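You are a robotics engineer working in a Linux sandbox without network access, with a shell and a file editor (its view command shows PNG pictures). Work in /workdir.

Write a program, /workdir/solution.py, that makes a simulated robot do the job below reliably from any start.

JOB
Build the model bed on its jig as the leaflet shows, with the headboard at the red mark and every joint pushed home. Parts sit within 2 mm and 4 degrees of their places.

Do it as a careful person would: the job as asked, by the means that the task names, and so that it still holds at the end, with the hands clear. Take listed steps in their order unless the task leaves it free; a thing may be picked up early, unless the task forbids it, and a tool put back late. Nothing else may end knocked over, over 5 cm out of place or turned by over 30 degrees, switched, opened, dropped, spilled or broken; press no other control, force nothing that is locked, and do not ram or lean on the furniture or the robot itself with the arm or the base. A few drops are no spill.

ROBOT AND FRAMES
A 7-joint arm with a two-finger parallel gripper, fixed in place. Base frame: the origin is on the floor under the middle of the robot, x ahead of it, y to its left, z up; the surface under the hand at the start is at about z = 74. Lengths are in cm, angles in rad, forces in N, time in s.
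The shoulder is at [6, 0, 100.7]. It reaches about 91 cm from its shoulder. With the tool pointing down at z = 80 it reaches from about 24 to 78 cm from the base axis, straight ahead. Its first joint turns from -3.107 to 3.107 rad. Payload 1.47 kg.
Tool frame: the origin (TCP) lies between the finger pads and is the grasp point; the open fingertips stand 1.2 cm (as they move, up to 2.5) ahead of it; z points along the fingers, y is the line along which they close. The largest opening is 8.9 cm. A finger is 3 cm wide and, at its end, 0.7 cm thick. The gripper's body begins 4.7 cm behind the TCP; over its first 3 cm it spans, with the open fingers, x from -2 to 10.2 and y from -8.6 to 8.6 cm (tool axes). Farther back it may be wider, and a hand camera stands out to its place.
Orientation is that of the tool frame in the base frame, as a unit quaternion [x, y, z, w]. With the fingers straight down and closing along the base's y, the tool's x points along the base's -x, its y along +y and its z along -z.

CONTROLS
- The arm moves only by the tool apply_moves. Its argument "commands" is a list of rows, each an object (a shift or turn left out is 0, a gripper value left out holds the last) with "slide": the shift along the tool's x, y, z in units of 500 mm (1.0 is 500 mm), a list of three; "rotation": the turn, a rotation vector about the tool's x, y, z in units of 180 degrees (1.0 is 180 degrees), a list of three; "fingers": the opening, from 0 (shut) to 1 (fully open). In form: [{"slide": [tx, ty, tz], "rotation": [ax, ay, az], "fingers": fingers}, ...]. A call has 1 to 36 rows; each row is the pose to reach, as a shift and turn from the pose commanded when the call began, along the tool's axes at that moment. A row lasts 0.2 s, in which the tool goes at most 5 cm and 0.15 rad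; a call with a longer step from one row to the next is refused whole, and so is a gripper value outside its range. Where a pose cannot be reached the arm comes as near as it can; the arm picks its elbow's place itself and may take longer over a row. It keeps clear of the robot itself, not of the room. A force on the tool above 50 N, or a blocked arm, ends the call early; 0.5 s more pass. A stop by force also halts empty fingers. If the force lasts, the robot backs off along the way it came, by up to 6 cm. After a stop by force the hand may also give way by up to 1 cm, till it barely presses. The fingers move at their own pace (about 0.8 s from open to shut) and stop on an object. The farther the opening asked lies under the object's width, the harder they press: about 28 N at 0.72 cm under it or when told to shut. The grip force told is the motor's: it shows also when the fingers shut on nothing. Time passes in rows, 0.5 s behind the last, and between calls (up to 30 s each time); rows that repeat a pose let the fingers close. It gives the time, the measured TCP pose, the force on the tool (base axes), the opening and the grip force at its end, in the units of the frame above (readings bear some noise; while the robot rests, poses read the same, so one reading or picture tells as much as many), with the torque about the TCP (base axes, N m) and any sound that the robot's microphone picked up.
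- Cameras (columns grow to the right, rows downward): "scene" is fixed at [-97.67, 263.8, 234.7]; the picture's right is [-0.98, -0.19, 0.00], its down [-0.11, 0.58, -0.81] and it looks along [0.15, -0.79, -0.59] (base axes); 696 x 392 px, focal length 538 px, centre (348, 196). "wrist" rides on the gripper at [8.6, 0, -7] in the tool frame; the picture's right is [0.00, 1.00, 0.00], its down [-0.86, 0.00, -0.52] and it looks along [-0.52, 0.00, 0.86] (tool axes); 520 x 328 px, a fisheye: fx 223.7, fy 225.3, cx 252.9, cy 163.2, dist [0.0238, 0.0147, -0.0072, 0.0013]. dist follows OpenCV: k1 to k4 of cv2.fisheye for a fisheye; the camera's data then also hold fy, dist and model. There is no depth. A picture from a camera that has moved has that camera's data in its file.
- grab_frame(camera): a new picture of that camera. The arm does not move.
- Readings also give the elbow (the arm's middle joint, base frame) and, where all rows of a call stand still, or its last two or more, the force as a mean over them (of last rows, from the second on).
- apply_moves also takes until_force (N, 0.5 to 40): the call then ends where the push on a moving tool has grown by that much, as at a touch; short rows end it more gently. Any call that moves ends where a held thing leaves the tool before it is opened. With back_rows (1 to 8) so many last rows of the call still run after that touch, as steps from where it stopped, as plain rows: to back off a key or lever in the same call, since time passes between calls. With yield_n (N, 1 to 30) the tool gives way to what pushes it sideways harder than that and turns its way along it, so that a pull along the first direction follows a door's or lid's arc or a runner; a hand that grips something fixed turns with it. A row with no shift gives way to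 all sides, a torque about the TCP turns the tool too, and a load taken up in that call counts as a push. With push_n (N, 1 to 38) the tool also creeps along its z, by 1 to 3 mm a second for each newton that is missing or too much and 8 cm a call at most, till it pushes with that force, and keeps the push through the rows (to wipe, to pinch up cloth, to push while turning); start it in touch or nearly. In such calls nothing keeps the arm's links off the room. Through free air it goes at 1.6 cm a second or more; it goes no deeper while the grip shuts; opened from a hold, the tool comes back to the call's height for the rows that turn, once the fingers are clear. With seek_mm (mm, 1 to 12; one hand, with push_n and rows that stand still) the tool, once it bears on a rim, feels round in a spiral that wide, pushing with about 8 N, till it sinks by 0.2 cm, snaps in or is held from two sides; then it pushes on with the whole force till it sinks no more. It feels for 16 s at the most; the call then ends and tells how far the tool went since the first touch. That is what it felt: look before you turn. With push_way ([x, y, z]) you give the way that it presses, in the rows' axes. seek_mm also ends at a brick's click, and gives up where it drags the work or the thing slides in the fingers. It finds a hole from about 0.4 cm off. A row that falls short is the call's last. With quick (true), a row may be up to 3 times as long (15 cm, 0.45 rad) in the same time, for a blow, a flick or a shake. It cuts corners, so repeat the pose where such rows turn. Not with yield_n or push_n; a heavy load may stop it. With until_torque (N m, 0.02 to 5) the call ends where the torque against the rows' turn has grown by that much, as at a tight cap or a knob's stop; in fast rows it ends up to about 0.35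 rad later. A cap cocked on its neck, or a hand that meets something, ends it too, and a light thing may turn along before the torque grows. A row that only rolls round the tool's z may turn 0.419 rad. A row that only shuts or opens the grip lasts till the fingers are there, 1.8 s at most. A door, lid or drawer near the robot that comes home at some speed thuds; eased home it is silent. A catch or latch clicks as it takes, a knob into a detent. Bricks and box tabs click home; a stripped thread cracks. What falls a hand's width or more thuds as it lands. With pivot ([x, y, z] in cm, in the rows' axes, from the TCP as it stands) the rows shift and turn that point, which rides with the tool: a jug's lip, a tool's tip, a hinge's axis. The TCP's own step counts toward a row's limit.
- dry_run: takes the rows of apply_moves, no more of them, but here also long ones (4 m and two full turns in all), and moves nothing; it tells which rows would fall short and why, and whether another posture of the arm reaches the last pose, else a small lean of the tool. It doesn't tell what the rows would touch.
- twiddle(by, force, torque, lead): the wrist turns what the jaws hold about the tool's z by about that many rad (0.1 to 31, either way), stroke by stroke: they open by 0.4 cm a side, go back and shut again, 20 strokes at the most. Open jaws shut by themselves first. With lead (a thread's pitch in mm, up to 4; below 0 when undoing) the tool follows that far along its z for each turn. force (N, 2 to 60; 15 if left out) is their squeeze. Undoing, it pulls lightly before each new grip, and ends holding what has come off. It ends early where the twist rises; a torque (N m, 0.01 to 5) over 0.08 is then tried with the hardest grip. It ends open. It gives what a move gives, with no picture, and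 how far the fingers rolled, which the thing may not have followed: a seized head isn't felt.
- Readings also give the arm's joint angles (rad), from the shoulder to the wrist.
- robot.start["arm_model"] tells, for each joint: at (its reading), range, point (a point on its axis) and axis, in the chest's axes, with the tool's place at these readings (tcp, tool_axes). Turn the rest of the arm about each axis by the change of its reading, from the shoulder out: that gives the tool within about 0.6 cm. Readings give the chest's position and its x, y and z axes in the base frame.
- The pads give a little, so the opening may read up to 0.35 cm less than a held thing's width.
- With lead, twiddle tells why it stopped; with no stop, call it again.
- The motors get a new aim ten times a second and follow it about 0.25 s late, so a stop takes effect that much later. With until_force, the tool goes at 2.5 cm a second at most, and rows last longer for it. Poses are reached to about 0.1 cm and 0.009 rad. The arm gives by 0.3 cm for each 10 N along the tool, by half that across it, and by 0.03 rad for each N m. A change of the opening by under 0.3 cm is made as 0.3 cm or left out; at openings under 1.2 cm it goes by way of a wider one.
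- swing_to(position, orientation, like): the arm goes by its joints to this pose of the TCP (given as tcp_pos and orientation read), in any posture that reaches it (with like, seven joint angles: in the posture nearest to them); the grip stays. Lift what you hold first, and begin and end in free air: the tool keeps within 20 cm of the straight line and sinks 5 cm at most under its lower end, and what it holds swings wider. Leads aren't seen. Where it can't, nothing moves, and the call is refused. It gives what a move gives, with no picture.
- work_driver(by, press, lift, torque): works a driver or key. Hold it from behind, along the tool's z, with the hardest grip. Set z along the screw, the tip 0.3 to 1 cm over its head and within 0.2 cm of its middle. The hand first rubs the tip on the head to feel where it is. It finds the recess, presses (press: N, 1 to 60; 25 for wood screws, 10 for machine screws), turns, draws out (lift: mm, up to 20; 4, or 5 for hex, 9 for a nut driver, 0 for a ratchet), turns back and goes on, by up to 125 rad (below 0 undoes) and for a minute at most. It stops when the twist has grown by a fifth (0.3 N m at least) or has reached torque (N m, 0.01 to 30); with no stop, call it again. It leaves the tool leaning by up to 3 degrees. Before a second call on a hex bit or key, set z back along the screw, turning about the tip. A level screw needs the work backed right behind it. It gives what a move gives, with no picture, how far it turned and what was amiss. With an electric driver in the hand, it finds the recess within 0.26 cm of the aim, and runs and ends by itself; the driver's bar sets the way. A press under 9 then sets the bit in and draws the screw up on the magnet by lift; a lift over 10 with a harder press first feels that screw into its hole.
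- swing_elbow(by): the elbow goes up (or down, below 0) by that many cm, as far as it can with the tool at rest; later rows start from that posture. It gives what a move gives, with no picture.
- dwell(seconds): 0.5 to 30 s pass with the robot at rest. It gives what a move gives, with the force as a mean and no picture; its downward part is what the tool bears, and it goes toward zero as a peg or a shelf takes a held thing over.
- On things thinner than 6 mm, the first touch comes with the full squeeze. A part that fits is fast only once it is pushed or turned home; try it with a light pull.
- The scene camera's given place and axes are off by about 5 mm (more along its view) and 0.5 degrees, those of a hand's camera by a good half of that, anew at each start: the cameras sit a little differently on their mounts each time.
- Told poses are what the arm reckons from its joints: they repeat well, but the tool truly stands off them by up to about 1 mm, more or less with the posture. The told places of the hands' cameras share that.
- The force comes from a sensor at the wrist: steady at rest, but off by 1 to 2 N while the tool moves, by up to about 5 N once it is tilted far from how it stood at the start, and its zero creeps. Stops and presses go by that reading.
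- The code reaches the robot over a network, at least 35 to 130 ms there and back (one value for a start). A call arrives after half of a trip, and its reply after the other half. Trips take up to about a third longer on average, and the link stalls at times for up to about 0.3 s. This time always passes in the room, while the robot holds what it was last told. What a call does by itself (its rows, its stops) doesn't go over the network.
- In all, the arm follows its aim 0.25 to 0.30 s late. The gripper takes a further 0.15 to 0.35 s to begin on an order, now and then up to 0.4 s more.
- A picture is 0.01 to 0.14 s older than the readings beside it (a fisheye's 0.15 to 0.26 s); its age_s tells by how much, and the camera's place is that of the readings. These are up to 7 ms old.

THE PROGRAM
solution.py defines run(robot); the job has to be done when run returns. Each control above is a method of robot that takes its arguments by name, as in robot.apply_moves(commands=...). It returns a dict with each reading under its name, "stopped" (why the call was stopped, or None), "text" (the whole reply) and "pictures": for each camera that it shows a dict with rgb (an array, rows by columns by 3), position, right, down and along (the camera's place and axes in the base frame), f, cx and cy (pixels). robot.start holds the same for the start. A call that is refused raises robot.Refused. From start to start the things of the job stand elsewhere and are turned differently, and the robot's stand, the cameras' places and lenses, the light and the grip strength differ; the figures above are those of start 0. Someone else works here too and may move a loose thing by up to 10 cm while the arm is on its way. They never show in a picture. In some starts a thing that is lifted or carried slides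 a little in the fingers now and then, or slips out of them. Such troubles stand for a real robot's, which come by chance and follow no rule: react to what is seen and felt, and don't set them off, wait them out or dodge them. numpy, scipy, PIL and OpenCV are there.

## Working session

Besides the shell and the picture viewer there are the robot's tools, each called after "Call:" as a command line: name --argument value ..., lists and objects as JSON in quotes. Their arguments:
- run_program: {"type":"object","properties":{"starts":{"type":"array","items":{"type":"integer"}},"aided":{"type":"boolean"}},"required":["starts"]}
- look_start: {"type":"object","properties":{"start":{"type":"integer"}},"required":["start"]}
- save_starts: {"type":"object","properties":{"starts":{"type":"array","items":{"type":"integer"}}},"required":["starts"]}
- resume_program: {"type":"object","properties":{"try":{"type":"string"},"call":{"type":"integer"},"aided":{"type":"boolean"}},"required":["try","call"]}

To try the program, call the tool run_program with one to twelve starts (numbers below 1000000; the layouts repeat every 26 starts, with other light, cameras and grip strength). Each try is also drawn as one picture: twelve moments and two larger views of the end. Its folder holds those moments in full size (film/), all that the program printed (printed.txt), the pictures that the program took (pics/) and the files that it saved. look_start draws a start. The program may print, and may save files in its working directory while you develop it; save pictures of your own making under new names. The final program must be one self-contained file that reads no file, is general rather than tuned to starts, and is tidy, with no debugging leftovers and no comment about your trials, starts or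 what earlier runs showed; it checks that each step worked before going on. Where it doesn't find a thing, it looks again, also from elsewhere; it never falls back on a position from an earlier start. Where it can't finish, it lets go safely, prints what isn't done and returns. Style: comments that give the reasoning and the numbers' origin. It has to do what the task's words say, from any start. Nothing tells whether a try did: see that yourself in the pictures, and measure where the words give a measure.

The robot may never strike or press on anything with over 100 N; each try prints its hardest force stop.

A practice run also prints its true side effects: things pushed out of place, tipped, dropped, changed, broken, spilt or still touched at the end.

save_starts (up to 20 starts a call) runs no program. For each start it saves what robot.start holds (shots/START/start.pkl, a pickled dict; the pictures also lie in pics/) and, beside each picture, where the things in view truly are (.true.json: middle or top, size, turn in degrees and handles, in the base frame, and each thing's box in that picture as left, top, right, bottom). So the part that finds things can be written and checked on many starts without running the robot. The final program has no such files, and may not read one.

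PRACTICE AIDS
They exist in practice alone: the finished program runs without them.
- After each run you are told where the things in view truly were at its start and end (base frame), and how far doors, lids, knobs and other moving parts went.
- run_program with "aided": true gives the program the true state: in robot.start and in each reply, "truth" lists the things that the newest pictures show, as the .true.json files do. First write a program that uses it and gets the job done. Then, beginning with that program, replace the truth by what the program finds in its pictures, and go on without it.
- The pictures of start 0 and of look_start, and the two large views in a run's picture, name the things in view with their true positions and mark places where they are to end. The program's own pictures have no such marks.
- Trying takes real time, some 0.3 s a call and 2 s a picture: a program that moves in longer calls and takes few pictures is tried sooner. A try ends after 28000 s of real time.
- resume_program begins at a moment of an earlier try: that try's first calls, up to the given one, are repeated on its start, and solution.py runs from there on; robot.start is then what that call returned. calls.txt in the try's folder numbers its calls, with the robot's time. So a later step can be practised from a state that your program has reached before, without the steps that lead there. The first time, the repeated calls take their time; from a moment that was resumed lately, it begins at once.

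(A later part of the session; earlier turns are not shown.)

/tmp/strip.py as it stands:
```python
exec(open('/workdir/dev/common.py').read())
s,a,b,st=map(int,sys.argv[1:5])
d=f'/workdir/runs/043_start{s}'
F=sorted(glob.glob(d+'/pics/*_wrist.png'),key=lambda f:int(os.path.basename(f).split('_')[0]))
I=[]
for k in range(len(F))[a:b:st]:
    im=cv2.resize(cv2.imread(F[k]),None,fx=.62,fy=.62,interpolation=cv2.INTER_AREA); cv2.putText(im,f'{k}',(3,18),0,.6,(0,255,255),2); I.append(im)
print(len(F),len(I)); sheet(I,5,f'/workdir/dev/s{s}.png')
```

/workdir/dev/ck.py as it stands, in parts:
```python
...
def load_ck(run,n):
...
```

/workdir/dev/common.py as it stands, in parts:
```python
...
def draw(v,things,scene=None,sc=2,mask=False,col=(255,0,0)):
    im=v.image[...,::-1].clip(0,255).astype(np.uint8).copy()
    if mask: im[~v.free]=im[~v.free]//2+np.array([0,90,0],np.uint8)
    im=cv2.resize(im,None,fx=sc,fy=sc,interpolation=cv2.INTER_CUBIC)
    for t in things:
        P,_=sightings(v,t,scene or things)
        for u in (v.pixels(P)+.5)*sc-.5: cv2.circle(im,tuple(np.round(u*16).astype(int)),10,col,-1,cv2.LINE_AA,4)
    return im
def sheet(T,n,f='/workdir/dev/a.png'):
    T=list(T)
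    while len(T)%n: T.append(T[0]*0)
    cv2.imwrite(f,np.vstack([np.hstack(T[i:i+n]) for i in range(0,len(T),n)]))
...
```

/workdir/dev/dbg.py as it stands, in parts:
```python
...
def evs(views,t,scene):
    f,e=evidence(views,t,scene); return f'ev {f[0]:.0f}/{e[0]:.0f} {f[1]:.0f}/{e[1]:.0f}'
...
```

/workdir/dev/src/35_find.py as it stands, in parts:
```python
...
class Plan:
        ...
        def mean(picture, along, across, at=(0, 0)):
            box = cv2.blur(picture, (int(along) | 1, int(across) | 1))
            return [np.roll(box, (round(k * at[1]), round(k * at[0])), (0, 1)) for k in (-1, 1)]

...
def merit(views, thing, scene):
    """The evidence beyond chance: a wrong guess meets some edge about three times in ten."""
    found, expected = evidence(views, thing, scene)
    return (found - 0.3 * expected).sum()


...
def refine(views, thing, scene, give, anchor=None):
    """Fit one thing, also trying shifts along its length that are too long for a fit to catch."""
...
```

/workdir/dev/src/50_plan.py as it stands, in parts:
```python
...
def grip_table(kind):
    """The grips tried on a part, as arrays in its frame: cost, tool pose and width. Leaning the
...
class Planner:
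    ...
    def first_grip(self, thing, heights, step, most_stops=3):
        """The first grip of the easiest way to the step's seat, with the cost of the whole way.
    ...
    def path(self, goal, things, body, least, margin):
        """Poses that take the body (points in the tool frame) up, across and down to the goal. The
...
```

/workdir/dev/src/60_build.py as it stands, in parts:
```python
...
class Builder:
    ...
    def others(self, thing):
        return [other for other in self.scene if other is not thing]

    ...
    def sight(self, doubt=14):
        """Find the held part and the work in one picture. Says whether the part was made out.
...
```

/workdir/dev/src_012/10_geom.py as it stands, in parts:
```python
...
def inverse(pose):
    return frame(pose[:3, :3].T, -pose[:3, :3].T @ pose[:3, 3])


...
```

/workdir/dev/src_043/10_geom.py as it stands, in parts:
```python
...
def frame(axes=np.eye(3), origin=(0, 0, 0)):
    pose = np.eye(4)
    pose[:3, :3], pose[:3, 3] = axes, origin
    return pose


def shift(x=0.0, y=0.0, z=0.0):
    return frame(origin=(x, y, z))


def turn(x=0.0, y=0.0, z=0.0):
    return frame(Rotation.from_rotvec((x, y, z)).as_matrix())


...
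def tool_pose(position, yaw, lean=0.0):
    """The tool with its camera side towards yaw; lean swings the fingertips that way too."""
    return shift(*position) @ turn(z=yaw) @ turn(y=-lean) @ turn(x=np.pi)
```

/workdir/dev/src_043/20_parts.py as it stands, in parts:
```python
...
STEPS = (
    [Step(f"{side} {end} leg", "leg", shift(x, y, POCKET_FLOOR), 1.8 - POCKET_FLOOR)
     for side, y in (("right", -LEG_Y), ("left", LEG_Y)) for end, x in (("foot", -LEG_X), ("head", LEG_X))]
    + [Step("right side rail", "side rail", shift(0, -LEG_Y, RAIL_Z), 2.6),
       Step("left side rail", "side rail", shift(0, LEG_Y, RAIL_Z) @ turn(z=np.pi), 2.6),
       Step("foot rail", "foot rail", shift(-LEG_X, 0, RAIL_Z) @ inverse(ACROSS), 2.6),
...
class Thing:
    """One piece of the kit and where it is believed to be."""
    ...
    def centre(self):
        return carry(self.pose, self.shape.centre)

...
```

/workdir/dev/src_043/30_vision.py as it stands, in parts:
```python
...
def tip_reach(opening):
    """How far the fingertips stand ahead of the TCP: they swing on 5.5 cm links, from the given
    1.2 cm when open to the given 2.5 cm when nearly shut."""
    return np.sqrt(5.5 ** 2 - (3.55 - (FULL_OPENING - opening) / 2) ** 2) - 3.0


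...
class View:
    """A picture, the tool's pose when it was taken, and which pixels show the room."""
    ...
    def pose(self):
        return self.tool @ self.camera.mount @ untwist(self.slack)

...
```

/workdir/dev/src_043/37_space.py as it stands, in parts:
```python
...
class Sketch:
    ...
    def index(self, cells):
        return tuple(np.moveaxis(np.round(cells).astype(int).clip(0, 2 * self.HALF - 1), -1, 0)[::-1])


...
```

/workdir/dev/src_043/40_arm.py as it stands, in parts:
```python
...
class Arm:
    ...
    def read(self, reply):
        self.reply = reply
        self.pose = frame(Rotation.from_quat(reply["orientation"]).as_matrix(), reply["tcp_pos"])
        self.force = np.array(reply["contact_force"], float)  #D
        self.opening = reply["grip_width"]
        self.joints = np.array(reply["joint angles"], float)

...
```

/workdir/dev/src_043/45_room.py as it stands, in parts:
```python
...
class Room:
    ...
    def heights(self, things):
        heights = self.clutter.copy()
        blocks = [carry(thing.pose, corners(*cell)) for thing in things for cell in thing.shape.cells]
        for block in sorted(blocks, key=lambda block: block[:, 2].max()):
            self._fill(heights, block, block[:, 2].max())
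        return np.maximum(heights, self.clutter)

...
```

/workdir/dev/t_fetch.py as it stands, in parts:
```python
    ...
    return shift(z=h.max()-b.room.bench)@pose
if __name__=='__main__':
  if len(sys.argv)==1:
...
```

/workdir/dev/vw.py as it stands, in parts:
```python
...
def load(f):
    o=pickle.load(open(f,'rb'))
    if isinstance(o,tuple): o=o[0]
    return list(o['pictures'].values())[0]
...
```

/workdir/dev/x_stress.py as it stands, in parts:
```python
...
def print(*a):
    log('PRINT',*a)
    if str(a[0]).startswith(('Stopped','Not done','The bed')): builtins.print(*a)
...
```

Call:
run_program --starts '[21,161,25]' --aided false

```text
start 21: the program ran to its end; ended at 667 s after 391 calls; force stops 0; side effects: none; picture: runs/044_start21/film.png
truly, at the start (base frame, cm): model leg middle [48.0, 23.9, 76.8], turned 60.0 degrees; model leg middle [42.5, 36.0, 76.8], turned 120.0 degrees; model leg middle [48.6, -18.8, 76.8], turned -11.0 degrees; model leg middle [42.2, -31.3, 76.8], turned -54.0 degrees; long side rail middle [41.9, 6.9, 75.3], turned 92.0 degrees; long side rail middle [48.4, 5.9, 75.3], turned -87.0 degrees; foot rail middle [63.7, -10.5, 75.3], turned 6.0 degrees; notched head rail middle [70.6, 25.7, 75.3], turned -176.0 degrees; centre beam middle [64.2, -15.4, 74.7], turned 0.0 degrees; model slat middle [66.8, -20.5, 74.5], turned -3.0 degrees; model slat middle [67.1, -25.8, 74.5], turned 3.0 degrees; model slat middle [65.8, -30.5, 74.5], turned -1.0 degrees; model slat middle [62.1, -35.1, 74.5], turned 3.0 degrees; model slat middle [71.0, 49.2, 74.5], turned -178.0 degrees; forked post middle [48.9, 41.8, 75.0], turned 2.0 degrees; forked post middle [42.7, -21.4, 75.0], turned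 -3.0 degrees
truly, at the end (base frame, cm): model leg middle [55.3, 19.1, 77.8], turned 0.0 degrees; model leg middle [55.3, -3.9, 77.8], turned 90.0 degrees; model leg middle [72.3, -3.9, 77.8], turned 0.0 degrees; model leg middle [72.3, 19.1, 77.8], turned 90.0 degrees; long side rail middle [72.4, 7.6, 79.3], turned 90.0 degrees; long side rail middle [55.4, 7.5, 79.3], turned -90.0 degrees; foot rail middle [63.9, -4.0, 79.3], turned 0.0 degrees; notched head rail middle [63.9, 19.1, 79.3], turned -180.0 degrees; centre beam middle [63.9, 7.6, 79.3], turned 90.0 degrees; model slat middle [63.9, -0.1, 80.5], turned 0.0 degrees; model slat middle [63.9, 3.7, 80.5], turned 0.0 degrees; model slat middle [63.9, 7.5, 80.5], turned 0.0 degrees; model slat middle [63.9, 11.3, 80.5], turned 0.0 degrees; model slat middle [63.9, 15.1, 80.5], turned -180.0 degrees; forked post middle [69.4, 19.1, 83.8], turned -90.0 degrees; forked post middle [58.4, 19.0, 83.8], turned 90.0 degrees
The bed is built.

start 161: the program ran to its end; ended at 777 s after 447 calls; force stops 0; side effects: none; picture: runs/044_start161/film.png
truly, at the start (base frame, cm): model leg middle [52.3, 29.1, 76.8], turned -99.0 degrees; model leg middle [46.3, 36.9, 76.8], turned 98.0 degrees; model leg middle [52.6, -16.1, 76.8], turned -115.0 degrees; model leg middle [46.1, -10.0, 76.8], turned 45.0 degrees; long side rail middle [46.5, 10.2, 75.3], turned -90.0 degrees; long side rail middle [53.6, 5.8, 75.3], turned -92.0 degrees; foot rail middle [70.1, -9.9, 75.3], turned 2.0 degrees; notched head rail middle [68.0, 26.2, 75.3], turned -179.0 degrees; centre beam middle [68.6, -14.7, 74.7], turned 4.0 degrees; model slat middle [75.9, -20.0, 74.5], turned 5.0 degrees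; model slat middle [67.9, -24.2, 74.5], turned 2.0 degrees; model slat middle [79.3, -32.6, 74.5], turned -90.0 degrees; model slat middle [64.1, -35.0, 74.5], turned 2.0 degrees; model slat middle [71.8, 51.1, 74.5], turned 9.0 degrees; forked post middle [50.0, 47.0, 75.0], turned -3.0 degrees; forked post middle [52.3, -25.3, 75.0], turned 34.0 degrees
truly, at the end (base frame, cm): model leg middle [60.3, 19.0, 77.8], turned -90.0 degrees; model leg middle [60.3, -4.0, 77.8], turned 90.0 degrees; model leg middle [77.3, -4.0, 77.8], turned -90.0 degrees; model leg middle [77.3, 19.1, 77.8], turned 90.0 degrees; long side rail middle [77.3, 7.6, 79.3], turned 90.0 degrees; long side rail middle [60.3, 7.5, 79.3], turned -90.0 degrees; foot rail middle [68.9, -4.0, 79.3], turned 0.0 degrees; notched head rail middle [68.8, 19.1, 79.3], turned -180.0 degrees; centre beam middle [68.8, 7.6, 79.3], turned 90.0 degrees; model slat middle [68.8, 7.5, 80.5], turned 0.0 degrees; model slat middle [68.9, -0.1, 80.5], turned 0.0 degrees; model slat middle [68.8, 15.2, 80.5], turned 0.0 degrees; model slat middle [68.9, 3.7, 80.5], turned 0.0 degrees; model slat middle [68.8, 11.4, 80.5], turned 0.0 degrees; forked post middle [74.3, 19.1, 83.8], turned -90.0 degrees; forked post middle [63.3, 19.1, 83.8], turned 90.0 degrees
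left foot leg: a part is not where it was
The bed is built.

start 25: the program ran to its end; ended at 782 s after 438 calls; force stops 0; side effects: none; picture: runs/044_start25/film.png
truly, at the start (base frame, cm): model leg middle [39.0, 41.2, 76.8], turned 147.0 degrees; model leg middle [37.7, 48.5, 76.8], turned 67.0 degrees; model leg middle [34.0, 1.3, 76.8], turned 15.0 degrees; model leg middle [33.1, -6.3, 76.8], turned 23.0 degrees; long side rail middle [31.4, 34.8, 75.3], turned 93.0 degrees; long side rail middle [36.8, 23.1, 75.3], turned -90.0 degrees; foot rail middle [52.2, 3.3, 75.3], turned 0.0 degrees; notched head rail middle [54.4, 41.9, 75.3], turned -179.0 degrees; centre beam middle [49.7, -1.1, 74.7], turned 5.0 degrees; model slat middle [54.2, -6.0, 74.5], turned 2.0 degrees; model slat middle [55.8, -10.4, 74.5], turned 5.0 degrees; model slat middle [55.4, -14.4, 74.5], turned 0.0 degrees; model slat middle [50.8, -18.8, 74.5], turned -9.0 degrees; model slat middle [56.4, 65.7, 74.5], turned -4.0 degrees; forked post middle [35.1, 58.8, 75.0], turned -14.0 degrees; forked post middle [39.1, -15.5, 75.0], turned -3.0 degrees
truly, at the end (base frame, cm): model leg middle [62.3, 11.1, 77.8], turned 180.0 degrees; model leg middle [62.3, 34.1, 77.8], turned 0.0 degrees; model leg middle [45.3, 11.1, 77.8], turned 0.0 degrees; model leg middle [45.3, 34.0, 77.8], turned 0.0 degrees; long side rail middle [62.3, 22.6, 79.3], turned 90.0 degrees; long side rail middle [45.3, 22.5, 79.3], turned -90.0 degrees; foot rail middle [53.9, 11.1, 79.3], turned 0.0 degrees; notched head rail middle [53.8, 34.1, 79.3], turned -180.0 degrees; centre beam middle [53.9, 22.6, 79.3], turned 90.0 degrees; model slat middle [53.9, 15.0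, 80.5], turned 0.0 degrees; model slat middle [53.9, 26.4, 80.5], turned 0.0 degrees; model slat middle [53.8, 22.6, 80.5], turned 0.0 degrees; model slat middle [53.8, 18.7, 80.5], turned 0.0 degrees; model slat middle [53.8, 30.2, 80.5], turned 0.0 degrees; forked post middle [48.4, 34.1, 83.8], turned -90.0 degrees; forked post middle [59.4, 34.1, 83.8], turned 90.0 degrees
slat 5: the grip missed
The bed is built.
```

```bash
cd /workdir && grep -v '^   \[v' runs/044_start161/log.txt | sed -n '/^slat 4/,/^right post/p' | cut -c1-200; python3 - <<'E'
exec(open('/workdir/dev/common.py').read())
d='/workdir/runs/043_start161'
F=sorted(glob.glob(d+'/pics/*_wrist.png'),key=lambda f:int(os.path.basename(f).split('_')[0]))
L=open(d+'/calls.txt').read().split('\n'); G=[i for i,l in enumerate(L) if 'grab_frame' in l]
for k in range(72,119):
    p=json.load(open(F[k][:-3]+'json')); print(k,L[G[k-1]],p['position'],p['along'],G[k-1]-G[k-2])
E
```

```text
slat 4 392.1
   <checkpoint step call 229>
  see slat True ev 99/114 10/10
 pick slat cost 3.1 tilt 0.45 roll 0.00 moved [ 0.007 -0.071 -0.005] None w 1.59 25.5 [0.043 0.014 0.025]
  free [-0.09   0.314  0.019] gain 3.1 True
  hand [ 0.013  0.032  0.006  0.002  0.    -0.001] work [0. 0. 0.] ev 66/72 5/5
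  free [-0.105  0.332  0.021] gain 5.4 True
  hand [ 0.007  0.004  0.005  0.    -0.    -0.   ] work [-0.048  0.014  0.059] ev 62/72 5/5
  lower stopped in row 4:  [-0.015 -0.012 -0.008 -0.001 -0.001 -0.   ] [0.7 0.7 0.6]
  see slat True ev 100/114 14/16
 pick slat cost 0.2 tilt 0.00 roll -0.00 moved [-0.163 -0.034 -0.008] None w 1.59 26.1 [ 0.026 -0.008  0.096]
  free [ 0.017  0.019 -0.007] gain 1.5 True
  hand [-0.006  0.07  -0.002 -0.    -0.002  0.003] work [ 0.001 -0.048  0.059] ev 59/61 12/17
  draw in [4. 0. 0.] None
  free [ 0.022 -0.018 -0.004] gain 1.9 True
  hand [ 0.034 -0.003 -0.005  0.    -0.001 -0.001] work [-0.056 -0.037  0.031] ev 54/61 11/17
  align 2 [ 0.078 -0.005 -0.05   0.007 -0.002  0.005]
   <checkpoint hover call 253>
  lower stopped in row 8:  [ 0.048  0.015 -0.08   0.007 -0.002  0.005] [0.2 0.6 0.6]
  measure slat 1 [-0.033  0.016 -0.07 ] 0.002 ev 101/114 10/11
slat 5 438.2
   <checkpoint step call 257>
 drag slat [-6.927  4.002  0.   ] stopped in row 6: th [-0.043 -0.041  0.212]
  DOUBT slat [ 71.92  -28.681  74.229] ev 67/648 0/50 23.57324327149978
  FOUND flat slat 73.8 True [ 76.462 -30.962  74.268] [0.    0.109 0.994] ev 654/834 50/61 True
 find again [ 71.92  -28.681  74.229] []
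 drag slat [-6.932  3.993  0.   ] stopped in row 6: th [ 0.054 -0.019  0.167]
  DOUBT slat [ 69.306 -26.811  74.268] ev 33/648 0/52 23.522476008022448
  FOUND flat slat 73.8 True [ 72.247 -28.187  74.308] [-0.001 -0.064  0.998] ev 626/817 46/57 True
 find again [ 69.306 -26.811  74.268] []
  see slat True ev 104/114 15/16
 pick slat cost 0.3 tilt 0.06 roll -0.06 moved [ 0.037  0.097 -0.001] None w 1.59 25.8 [ 0.029 -0.113  0.054]
  free [-0.011  0.057 -0.008] gain 3.2 True
  hand [-0.017  0.015  0.    -0.    -0.002  0.   ] work [0. 0. 0.] ev 55/60 11/17
  free [ 0.002 -0.013 -0.   ] gain -0.2 True
  hand [ 0.008 -0.011 -0.004 -0.    -0.001  0.001] work [-0.099 -0.035 -0.03 ] ev 54/59 14/17
  align 1 [-0.014 -0.021  0.014 -0.001 -0.001 -0.001]
   <checkpoint hover call 298>
  lower stopped in row 8:  [ 0.011  0.019 -0.006 -0.001 -0.003 -0.001] [-0.6  0.1  1.8]
  measure slat 1 [-0.041  0.028 -0.124] 0.012 ev 101/114 10/10
right post 525.6
72 248 414.2 s grab_frame [77.38, 11.01, 96.29] [-0.5206, 0.0046, -0.8538] 6
73 256 434.9 s grab_frame [70.79, -37.54, 97.27] [-0.0374, 0.0062, -0.9993] 8
74 258 437.4 s grab_frame [80.87, -34.63, 97.12] [-0.0446, 0.0106, -0.9989] 2
75 260 440.0 s grab_frame [80.77, -22.59, 97.17] [-0.0416, 0.0063, -0.9991] 2
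76 262 442.5 s grab_frame [70.79, -19.59, 97.2] [-0.0408, 0.0065, -0.9991] 2
77 264 445.0 s grab_frame [65.81, -28.61, 97.25] [-0.0406, 0.0074, -0.9991] 2
78 272 468.2 s grab_frame [68.49, -35.98, 97.2] [-0.0408, 0.0097, -0.9991] 8
79 274 470.7 s grab_frame [78.54, -32.9, 97.19] [-0.0448, 0.0094, -0.9989] 2
80 276 473.2 s grab_frame [78.43, -20.96, 97.3] [-0.0413, 0.0073, -0.9991] 2
81 278 475.7 s grab_frame [68.47, -17.99, 97.26] [-0.0413, 0.007, -0.9991] 2
82 280 478.2 s grab_frame [63.51, -26.9, 97.21] [-0.0401, 0.0092, -0.9991] 2
83 282 483.9 s grab_frame [72.09, -33.06, 91.7] [-0.1148, 0.3838, -0.9163] 2
84 285 491.9 s grab_frame [71.83, -14.15, 90.35] [-0.1019, -0.5124, -0.8527] 3
85 293 519.1 s grab_frame [72.95, -28.99, 97.24] [-0.0393, 0.0086, -0.9992] 8
86 295 521.6 s grab_frame [83.02, -25.95, 97.17] [-0.048, 0.0026, -0.9988] 2
87 297 524.1 s grab_frame [82.93, -14.06, 97.21] [-0.0431, 0.0024, -0.9991] 2
88 299 526.6 s grab_frame [72.95, -11.03, 97.2] [-0.0403, 0.0015, -0.9992] 2
89 301 529.0 s grab_frame [68.01, -20.0, 97.2] [-0.0434, 0.0057, -0.999] 2
90 303 539.0 s grab_frame [72.74, -30.32, 97.17] [-0.0462, 0.0084, -0.9989] 2
91 305 541.5 s grab_frame [82.68, -27.29, 97.26] [-0.0403, 0.0082, -0.9991] 2
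92 307 544.0 s grab_frame [82.65, -15.37, 97.24] [-0.0376, 0.0052, -0.9993] 2
93 309 546.5 s grab_frame [72.65, -12.35, 97.24] [-0.0441, 0.0066, -0.999] 2
94 311 549.0 s grab_frame [67.74, -21.26, 97.22] [-0.0431, 0.0078, -0.999] 2
95 313 559.0 s grab_frame [72.68, -30.31, 97.31] [-0.0374, 0.0078, -0.9993] 2
96 315 561.5 s grab_frame [82.75, -27.29, 97.22] [-0.0437, 0.0038, -0.999] 2
97 317 564.0 s grab_frame [82.66, -15.32, 97.21] [-0.0405, 0.0018, -0.9992] 2
98 319 566.5 s grab_frame [72.74, -12.34, 97.25] [-0.046, 0.003, -0.9989] 2
99 321 569.0 s grab_frame [67.72, -21.26, 97.26] [-0.0428, 0.0064, -0.999] 2
100 323 579.0 s grab_frame [72.78, -30.29, 97.19] [-0.0452, 0.0072, -0.9989] 2
101 325 581.5 s grab_frame [82.7, -27.39, 97.22] [-0.0405, 0.0088, -0.9991] 2
102 327 583.9 s grab_frame [82.66, -15.37, 97.25] [-0.0447, 0.0076, -0.9989] 2
103 329 586.4 s grab_frame [72.71, -12.34, 97.21] [-0.0428, -0.0019, -0.9991] 2
104 331 588.9 s grab_frame [67.69, -21.27, 97.26] [-0.0394, 0.0065, -0.9992] 2
105 333 598.9 s grab_frame [72.67, -30.32, 97.21] [-0.042, 0.0096, -0.999] 2
106 335 601.4 s grab_frame [82.7, -27.29, 97.25] [-0.041, 0.0083, -0.9991] 2
107 337 603.9 s grab_frame [82.81, -15.29, 97.13] [-0.0482, 0.0008, -0.9988] 2
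108 339 606.4 s grab_frame [72.66, -12.25, 97.18] [-0.0433, 0.0002, -0.999] 2
109 341 608.8 s grab_frame [67.7, -21.32, 97.24] [-0.0389, 0.009, -0.9992] 2
110 349 631.5 s grab_frame [68.08, -27.69, 97.21] [-0.0404, 0.0073, -0.9991] 8
111 351 633.9 s grab_frame [78.15, -24.71, 97.16] [-0.0435, 0.0092, -0.999] 2
112 353 636.4 s grab_frame [78.05, -12.69, 97.21] [-0.0427, 0.0046, -0.9991] 2
113 355 638.9 s grab_frame [68.14, -9.74, 97.22] [-0.0464, 0.0056, -0.9989] 2
114 357 641.4 s grab_frame [63.05, -18.72, 97.28] [-0.042, 0.0073, -0.9991] 2
115 359 651.3 s grab_frame [70.79, -28.09, 90.37] [-0.0005, 0.5155, -0.8569] 2
116 363 655.6 s grab_frame [70.71, -28.08, 83.38] [-0.0012, 0.5156, -0.8568] 4
117 365 660.0 s grab_frame [77.55, 14.87, 91.96] [-0.516, 0.0025, -0.8566] 2
118 370 666.4 s grab_frame [77.27, 14.93, 96.43] [-0.5087, -0.0033, -0.8609] 5
```

```bash
cd /workdir && grep -h "FOUND flat" runs/0{39,40,41,42,44,38,31,30}_*/log.txt | python3 -c "
import sys,re,numpy as np
R=[]
for l in sys.stdin:
    m=re.match(r'\s*FOUND flat (.*) (\d+\.\d) (True|False) \[(.*?)\] \[(.*?)\] ev (\d+)/(\d+) \S+ (True|False)',l)
    if not m: continue
    up=np.array(m[5].split(),float); c=np.array(m[4].split(),float)
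    R.append((m[1],float(m[2]),m[3]=='True',c,up,int(m[6])/int(m[7]),m[8]=='True'))
print(len(R),'found;',sum(r[2] for r in R),'leaning;',sum(r[2] and r[6] for r in R),'leaning and accepted')
for r in R:
    if r[2] and r[6]: print(r[0],r[1],r[3],r[4],'%.2f'%r[5])
"; python3 - <<'E'
exec(open('/workdir/dev/ck.py').read())
b=load_ck('044_start161',257); step=next(s for s in STEPS if s not in b.built)
t=[t for t in b.loose if t.kind=='slat'][0]; H=b.room.heights(b.others(t)); print(t.centre,b.room.bench)
for roll in (0,.03,.06,.11,-.06,-.11):
  o=[]
  for dz in (0,-.05,-.1,-.15,.1):
    t.pose=shift(73.7,-21.3,float(b.room.bench)+.5+dz)@turn(z=-np.pi/2)@turn(x=roll)@shift(z=-.5)
    g=b.planner.first_grip(t,H,step,1); o.append('none' if g is None else f'{g.cost:.1f}')
  print(roll,o,flush=True)
E
```

```text
146 found; 13 leaning; 10 leaning and accepted
slat 73.8 [ 75.982 -30.384  74.387] [ 0.001 -0.065  0.998] 0.71
slat 73.8 [ 76.462 -30.962  74.268] [0.    0.109 0.994] 0.78
slat 73.8 [ 72.247 -28.187  74.308] [-0.001 -0.064  0.998] 0.77
side rail 74.0 [62.003 55.912 74.799] [0.    0.994 0.109] 0.66
side rail 74.0 [61.949 55.292 75.374] [ 0.004 -0.354  0.935] 0.86
dark plank 73.9 [62.27  37.344 74.625] [-0.003  1.     0.029] 0.88
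cherry plank 73.7 [73.889 28.584 74.858] [-0.017 -0.003  1.   ] 0.77
side rail 75.5 [44.222  8.415 76.978] [0.002 0.004 1.   ] 0.77
slat 73.9 [51.958 -6.989 74.504] [-0.002  0.078  0.997] 0.80
slat 73.8 [ 52.782 -30.732  74.253] [0.003 0.054 0.999] 0.89
[ 79.183 -32.77   74.229] 73.78283
0 ['0.5', '0.5', '0.5', '0.6', '0.5']
0.03 ['0.3', '0.3', '0.4', '0.4', '0.3']
0.06 ['0.2', '0.3', '0.3', '0.3', '0.2']
0.11 ['0.4', '0.4', 'none', 'none', '0.3']
-0.06 ['1.1', '1.2', '1.2', '1.2', '1.1']
-0.11 ['2.5', '3.4', 'none', 'none', '2.5']
```

```bash
cd /workdir && grep -H -E "slid too far|does not go in|cannot be made out|does not sit" runs/0{30,31,39,40,41,42,43,44}_*/printed.txt | cut -c6-; python3 - <<'E'
exec(open('/workdir/dev/ck.py').read())
c=sorted(glob.glob('/workdir/runs/044_start21/c0*.pkl'))[-1]
b=load_ck('044_start21',int(c[-8:-4])); cam=b.camera
d='/workdir/runs/043_start21'
F=sorted(glob.glob(d+'/pics/*_wrist.png'),key=lambda f:int(os.path.basename(f).split('_')[0]))
I=[]
for k in (92,93,94,95):
    p=json.load(open(F[k][:-3]+'json'))
    real=frame(Rotation.from_matrix(np.array([p['right'],p['down'],p['along']]).T).as_matrix(),p['position'])@inverse(cam.told)
    tool=tool_pose((60,0,90),0,0)
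    v=View(cam,cv2.imread(F[k])[...,::-1],tool,1.2)
    pads=tool@shift(z=tip_reach(1.2)-1); R=[]
    for along in np.arange(-3,4.6,.75):
      for tilt in np.arange(-4,5)*.1:
        base=shift(60+along,0,90-tip_reach(1.2)+2.0-2.4)
        t=Thing('cherry plank',pads@turn(y=tilt)@inverse(pads)@base)
        refine([v],t,[t],(0.5,0.08,0.4,0.01,0.08,0.005),pads)
        R.append((merit([v],t,[t]),t))
    R.sort(key=lambda r:-r[0]); print(k,'tool',real[:3,3],'lean',np.arccos(-real[2,2]).round(3)); seen=[]
    for m,t in R:
        key=np.r_[t.centre[0]-60,t.centre[2]-90,t.pose[2,0]*10]
        if all(np.abs(key-q).max()>.4 for q in seen):
            seen.append(key); print('   %.1f'%m,key*(1,1,.1),evs([v],t,[t]))
            if len(seen)==4: break
    I.append(draw(v,[R[0][1]],sc=1.5))
sheet(I,2)
E
```

```text
031_start85/printed.txt:slat 5: it does not sit right
031_start91/printed.txt:centre beam: it does not sit right
031_start91/printed.txt:cap: the part does not go in
041_start135/printed.txt:right side rail: it does not sit right
042_start142/printed.txt:right side rail: it does not sit right
043_start21/printed.txt:plank 1: the part has slid too far in the fingers
043_start21/printed.txt:right post: it does not sit right
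043_start25/printed.txt:plank 2: the part does not go in
92 tool [65.009 39.755 76.949] lean 0.152
   41.9 [-0.106 -1.865 -0.169] ev 61/71 4/6
   38.2 [-0.098 -1.539 -0.213] ev 55/62 4/6
   31.1 [-0.181 -1.981 -0.123] ev 55/76 1/6
   28.7 [ 0.453 -1.821 -0.191] ev 50/67 2/11
93 tool [63.333 19.177 94.338] lean 0.154
   31.9 [-0.091 -2.112 -0.1  ] ev 55/80 2/6
   30.6 [-0.079 -1.645 -0.186] ev 49/67 4/6
   29.3 [-0.061 -1.815 -0.144] ev 48/70 5/6
   26.4 [-0.088 -1.433 -0.23 ] ev 44/61 4/9
94 tool [65.12  19.401 90.932] lean 0.17
   26.8 [ 0.15  -1.614 -0.45 ] ev 43/68 7/11
   22.7 [ 0.154 -1.89  -0.398] ev 43/67 3/11
   16.5 [ 5.301 -4.161 -0.416] ev 34/60 2/4
   13.1 [ 1.241 -2.362 -0.414] ev 39/82 1/7
95 tool [ 46.016 -19.281  78.71 ] lean 0.476
   39.4 [ 0.052 -1.807 -0.427] ev 55/67 8/11
   30.1 [-0.22  -2.075 -0.36 ] ev 48/64 7/17
   22.3 [ 0.566 -2.108 -0.409] ev 45/75 2/8
   20.1 [-0.44  -1.602 -0.44 ] ev 41/64 2/11
```

View /workdir/dev/a.png

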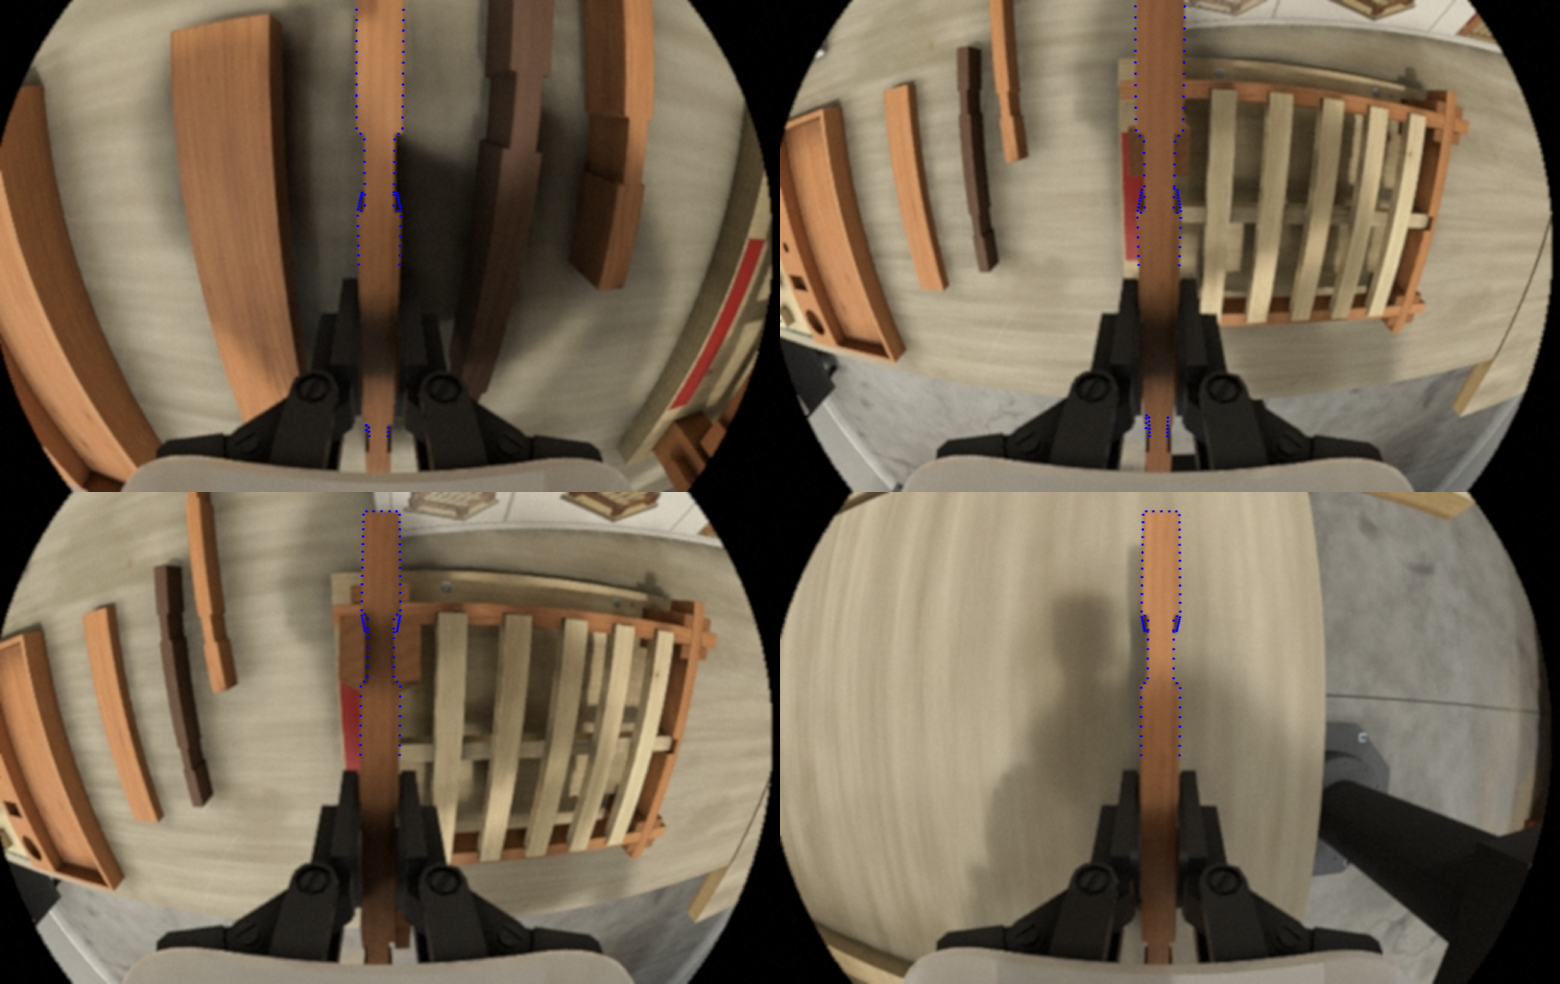

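```bash
cd /workdir && cat > dev/t_sight21.py <<'E'
exec(open('/workdir/dev/ck.py').read())
c=sorted(glob.glob('/workdir/runs/044_start21/c0*.pkl'))[-1]
b=load_ck('044_start21',int(c[-8:-4])); cam=b.camera
d='/workdir/runs/043_start21'
F=sorted(glob.glob(d+'/pics/*_wrist.png'),key=lambda f:int(os.path.basename(f).split('_')[0]))
costs,holds,widths=grip_table('cherry plank')
k=[i for i,h in enumerate(holds) if abs(np.arccos(-h[2,2].clip(-1,1))-.15)<.01 and abs(h[0,3])<.7 and widths[i]<1.3 and h[0,2]>0 and h[0,0]>0]
k=min(k,key=lambda i:costs[i]); print(holds[k][:3,3])
b.find_work=lambda *a:None; b.work=np.zeros(6); rng=np.random.default_rng(0); I=[]
for trial in range(6):
    b.held=Thing('cherry plank',np.eye(4)); b.hold=shift(*(rng.normal(size=3)*(.08,0,.08)*(trial>0)))@holds[k]
    for n in (92,93):
        b.arm.pose=tool_pose((60,0,90),0,.15); b.arm.opening=1.19
        v=View(cam,cv2.imread(F[n])[...,::-1],b.arm.pose,1.19); b.look=lambda:v
        print(n,b.sight(),b.hold[:3,3])
    I.append(draw(v,[b.held],sc=1))
sheet(I,3)
E
python3 dev/t_sight21.py; python3 /tmp/strip.py 25 -45 -10 1
```

```text
[-0.238  0.     3.089]
  free [-0.034 -0.037 -0.019] gain 2.3 True
  hand [-0.029  0.025  0.002 -0.001 -0.001  0.001] work [0. 0. 0.] ev 61/72 3/6
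92 True [-0.21   0.023  3.094]
  free [ 0.017 -0.069  0.002] gain -0.1 True
  hand [-0.008 -0.004 -0.003 -0.001  0.     0.   ] work [0. 0. 0.] ev 49/71 3/6
93 True [-0.201  0.018  3.092]
  free [-0.026 -0.062 -0.019] gain 1.7 True
  hand [-0.023  0.024  0.001 -0.001 -0.001  0.001] work [0. 0. 0.] ev 61/72 3/6
92 True [-0.208  0.023  3.122]
  free [ 0.021 -0.097  0.001] gain -0.6 True
  hand [-0.006 -0.003 -0.003 -0.001  0.     0.   ] work [0. 0. 0.] ev 49/71 3/6
93 True [-0.201  0.02   3.12 ]
  free [-0.006 -0.029 -0.026] gain 1.8 True
  hand [ 0.031  0.023  0.008  0.    -0.002  0.001] work [0. 0. 0.] ev 59/71 3/6
92 True [-0.169  0.024  3.035]
  free [ 0.023 -0.011  0.003] gain -1.1 True
  hand [ 0.021 -0.003  0.001 -0.001  0.     0.   ] work [0. 0. 0.] ev 49/71 4/6
93 True [-0.19   0.019  3.033]
  free [-0.142 -0.056 -0.019] gain 7.4 True
  hand [-0.02   0.027  0.002 -0.001 -0.001  0.001] work [0. 0. 0.] ev 57/72 1/6
92 True [-0.321  0.025  3.097]
  free [-0.051 -0.245 -0.028] gain 5.6 False
  hand [-0.044 -0.006 -0.003  0.     0.     0.   ] work [0. 0. 0.] ev 47/71 1/6
93 False [-0.321  0.025  3.097]
  free [-0.24   0.025 -0.02 ] gain 12.7 True
  hand [-0.011  0.027  0.005 -0.001 -0.001  0.001] work [0. 0. 0.] ev 51/72 2/6
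92 True [-0.415  0.026  2.995]
  free [-0.281  0.429  0.075] gain 12.4 False
  hand [-0.014 -0.009 -0.    -0.    -0.     0.   ] work [0. 0. 0.] ev 42/70 0/6
93 False [-0.415  0.026  2.995]
  free [-0.072 -0.02  -0.019] gain 4.4 True
  hand [-0.064  0.026  0.001 -0.001 -0.     0.001] work [0. 0. 0.] ev 60/72 2/6
92 True [-0.234  0.024  3.073]
  free [ 0.006 -0.049  0.001] gain -0.7 True
  hand [-0.024 -0.006 -0.004 -0.001  0.     0.001] work [0. 0. 0.] ev 50/71 4/6
93 True [-0.209  0.017  3.073]
153 35
```

View /workdir/dev/s25.png

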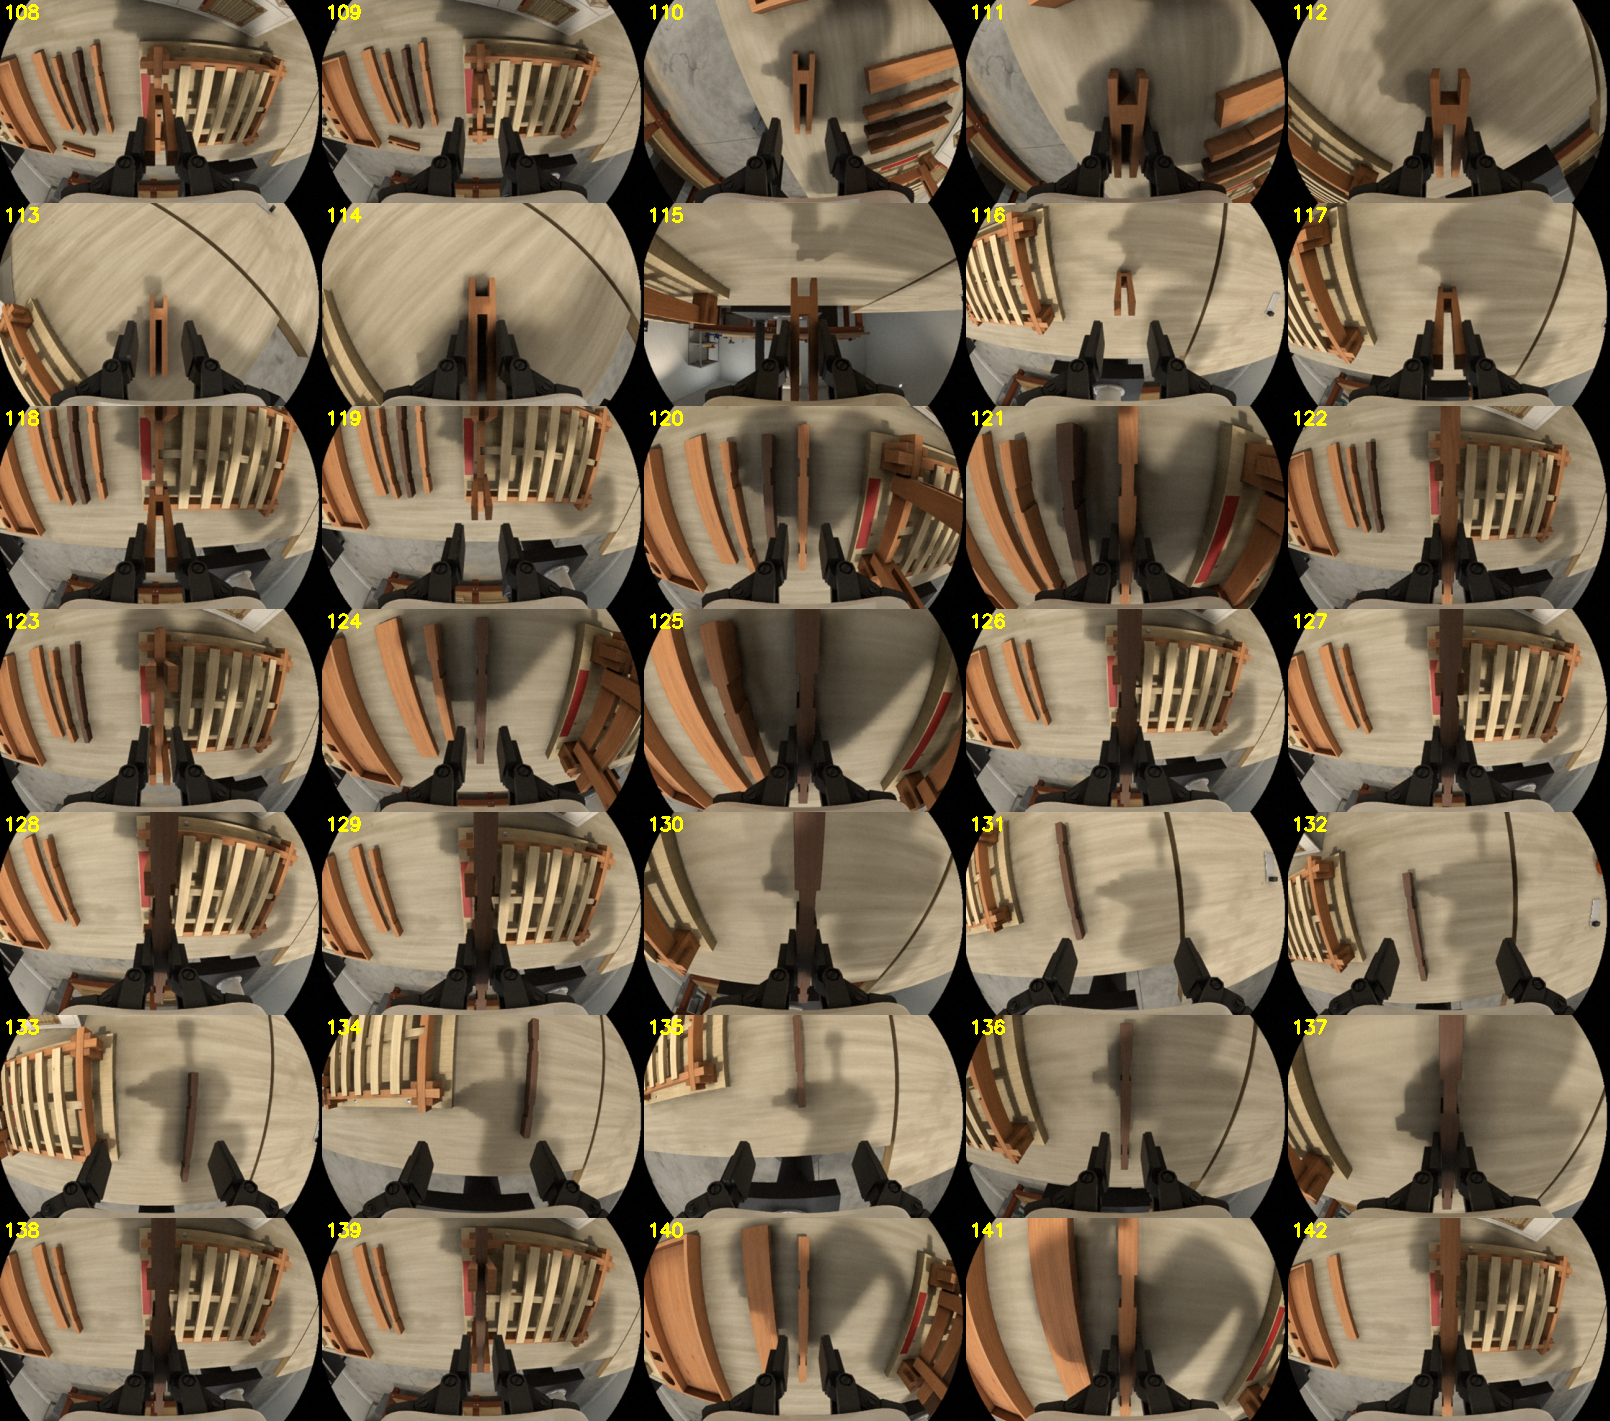

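```bash
cd /workdir && cat > solution.py <<'E'
def run(robot):
    print({k:v for k,v in robot.start.items() if k in ('clock','tcp_pos','orientation','contact_force','grip_width','text')})
E
cat > dev/t_work21.py <<'E'
exec(open('/workdir/dev/ck.py').read())
def pics(d): return sorted(glob.glob(d+'/pics/*_wrist.png'),key=lambda f:int(os.path.basename(f).split('_')[0]))
def campose(f):
    p=json.load(open(f[:-3]+'json')); return frame(Rotation.from_matrix(np.array([p['right'],p['down'],p['along']]).T).as_matrix(),p['position'])
def told_relation(run):
    """camera file pose -> tool reading, from a debug try of the same start (pictures matched by content)"""
    d='/workdir/runs/'+run; H={cv2.imread(f)[::16,::16,::-1].tobytes():f for f in pics(d)}; A=[];B=[];Rs=[]
    for f in sorted(glob.glob(d+'/v*.pkl')):
        im,tool,*_=pickle.load(open(f,'rb')); g=H.get(im[::16,::16].tobytes())
        if g: c=campose(g); A.append(np.c_[tool[:3,:3],np.eye(3)]); B.append(c[:3,3]-tool[:3,3]); Rs.append(tool[:3,:3].T@c[:3,:3])
    x=np.linalg.lstsq(np.vstack(A),np.hstack(B),rcond=None)[0]
    return lambda f: shift(*-x[3:])@campose(f)@inverse(frame(Rotation.from_matrix(Rs).mean().as_matrix(),x[:3]))
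if __name__=='__main__':
  for s,ks,name in ((21,(92,93,94),'plank 1'),(25,(125,126,127,128,129),'plank 2')):
    c=sorted(glob.glob(f'/workdir/runs/044_start{s}/c0*.pkl'))[-1]
    b=load_ck(f'044_start{s}',int(c[-8:-4])); cam=b.camera; toolat=told_relation(f'044_start{s}')
    step=next(q for q in STEPS if q.name==name); b.built={q:b.built[q] for q in STEPS[:STEPS.index(step)]}
    F=pics(f'/workdir/runs/043_start{s}'); b.held=Thing(step.kind,np.eye(4))
    costs,holds,widths=grip_table(step.kind); lean=np.arccos(-toolat(F[ks[0]])[2,2])
    k=[i for i,h in enumerate(holds) if abs(np.arccos(-h[2,2].clip(-1,1))-lean)<.05 and abs(h[0,3])<.7 and widths[i]<1.3 and h[0,2]>-.01 and h[0,0]>0]
    b.hold=holds[min(k,key=lambda i:costs[i])]
    for n in ks:
        b.arm.pose=toolat(F[n]); b.arm.opening=1.19
        v=View(cam,cv2.imread(F[n])[...,::-1],b.arm.pose,1.19); b.look=lambda:v
        print(s,n,b.sight(14 if n<=ks[1] else 3),'tool',b.arm.pose[:3,3],'part-seat',b.held.pose[:3,3]-(b.jig.pose@step.seat)[:3,3],'tilt %.3f'%b.held.pose[2,0])
E
python3 dev/t_work21.py
```

```text
  free [-0.034 -0.037 -0.019] gain 2.3 True
  hand [-0.029  0.025  0.002 -0.001 -0.001  0.001] work [-0.031 -0.059 -0.007] ev 61/72 3/6
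21 92 True tool [65.215 39.567 76.981] part-seat [ 1.644 20.558 -7.684] tilt 0.001
  free [ 0.017 -0.069  0.002] gain -0.1 True
  hand [-0.008 -0.004 -0.003 -0.001  0.     0.   ] work [ 0.035 -0.052 -0.014] ev 49/71 3/6
21 93 True tool [63.538 18.988 94.371] part-seat [-0.123 -0.024  9.719] tilt 0.004
  free [ 0.369 -0.248 -0.317] gain 24.7 False
  SLID
  hand [ 0.362  0.032 -0.25  -0.    -0.318  0.   ] work [-0.075  0.013  0.037] ev 44/68 7/11
21 94 True tool [65.324 19.209 90.966] part-seat [1.606 0.095 6.656] tilt -0.294
  free [ 0.016 -0.061  0.003] gain 1.6 True
  hand [-0.067  0.046 -0.012  0.001  0.002  0.001] work [-0.019 -0.051  0.108] ev 53/64 4/5
25 125 True tool [53.846 49.621 76.784] part-seat [ -0.032  15.598 -10.096] tilt -0.005
  free [ 0.022 -0.002  0.008] gain 0.5 True
  hand [-0.021 -0.002 -0.006  0.003  0.001  0.   ] work [ 0.006  0.052 -0.026] ev 50/63 4/5
25 126 True tool [54.597 34.035 95.422] part-seat [ 0.721 -0.077  8.692] tilt 0.014
  free [ 0.006 -0.073 -0.022] gain 1.6 True
  hand [ 0.038 -0.012  0.006 -0.002 -0.002  0.   ] work [ 0.026  0.021 -0.014] ev 54/65 2/5
25 127 True tool [54.697 34.249 93.003] part-seat [0.882 0.198 6.254] tilt 0.028
  free [-0.063 -0.277  0.079] gain 18.3 False
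  SLID
  hand [-0.061 -0.003 -0.277 -0.001  0.08   0.   ] work [ 0.041  0.02  -0.027] ev 52/62 5/5
25 128 True tool [54.519 34.04  92.813] part-seat [ 0.437 -0.043  6.366] tilt -0.003
  free [ 0.08  -0.064 -0.111] gain 22.0 False
  SLID
  hand [ 0.077 -0.    -0.066  0.004 -0.111  0.002] work [0.042 0.022 0.004] ev 49/60 5/5
25 129 True tool [54.394 33.949 92.682] part-seat [ 0.563 -0.134  6.268] tilt -0.002
```

Call:
resume_program --try "043_start21" --call 317

```text
start 21: the program ran to its end; ended at 540 s after 0 calls; force stops 0; side effects: bed plank3 is still touched; picture: runs/045_start21/film.png
truly, at the start (base frame, cm): model leg middle [48.0, 23.9, 76.8], turned 60.0 degrees; model leg middle [42.5, 36.0, 76.8], turned 120.0 degrees; model leg middle [48.6, -18.8, 76.8], turned -11.0 degrees; model leg middle [42.2, -31.3, 76.8], turned -54.0 degrees; long side rail middle [41.9, 6.9, 75.3], turned 92.0 degrees; long side rail middle [48.4, 5.9, 75.3], turned -87.0 degrees; foot rail middle [63.7, -10.5, 75.3], turned 6.0 degrees; notched head rail middle [70.6, 25.7, 75.3], turned -176.0 degrees; centre beam middle [64.2, -15.4, 74.7], turned 0.0 degrees; model slat middle [66.8, -20.5, 74.5], turned -3.0 degrees; model slat middle [67.1, -25.8, 74.5], turned 3.0 degrees; model slat middle [65.8, -30.5, 74.5], turned -1.0 degrees; model slat middle [62.1, -35.1, 74.5], turned 3.0 degrees; model slat middle [71.0, 49.2, 74.5], turned -178.0 degrees; forked post middle [48.9, 41.8, 75.0], turned 2.0 degrees; forked post middle [42.7, -21.4, 75.0], turned -3.0 degrees
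truly, at the end (base frame, cm): model leg middle [55.3, 19.0, 77.8], turned 0.0 degrees; model leg middle [55.3, -4.0, 77.8], turned 90.0 degrees; model leg middle [72.3, -4.0, 77.8], turned 0.0 degrees; model leg middle [72.3, 19.0, 77.8], turned 90.0 degrees; long side rail middle [72.3, 7.5, 79.3], turned 90.0 degrees; long side rail middle [55.3, 7.5, 79.3], turned -90.0 degrees; foot rail middle [63.9, -4.0, 79.3], turned 0.0 degrees; notched head rail middle [63.8, 19.0, 79.3], turned 180.0 degrees; centre beam middle [63.9, 7.5, 79.3], turned 90.0 degrees; model slat middle [63.9, -0.1, 80.5], turned 0.0 degrees; model slat middle [63.8, 3.7, 80.5], turned 0.0 degrees; model slat middle [63.9, 7.5, 80.5], turned 0.0 degrees; model slat middle [63.9, 11.3, 80.5], turned 0.0 degrees; model slat middle [63.8, 15.1, 80.5], turned 180.0 degrees; forked post middle [69.3, 19.0, 83.8], turned -90.0 degrees; forked post middle [58.3, 19.0, 83.8], turned 90.0 degrees
{'text': "clock: 540.1\ntcp_pos: [63.73, 19.01, 92.78]\norientation: [0.997, -0.001, 0.078, -0.005]\ncontact_force: [0.0, 0.2, -0.3]\ntorque: [-0.03, -0.01, 0.0]\ngrip_width: 1.21\nfinger_force: 24.9\njoint angles: [0.08, 0.4, 0.295, 1.689, -0.195, 0.927, 0.452]\nelbow: [21.91, 2.8, 125.69]\njoints allow a turn about the tool's z of: [2.793, -3.84]\nchest position: [-0.01, 0.01, 100.71]\nchest axes: [[1.0, 0.0, 0.0], [0.0, 1.0, 0.0], [0.0, 0.0, 1.0]]", 'clock': 540.1, 'tcp_pos': [63.73, 19.01, 92.78], 'orientation': [0.997, -0.001, 0.078, -0.005], 'contact_force': [0.0, 0.2, -0.3], 'grip_width': 1.21}
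```

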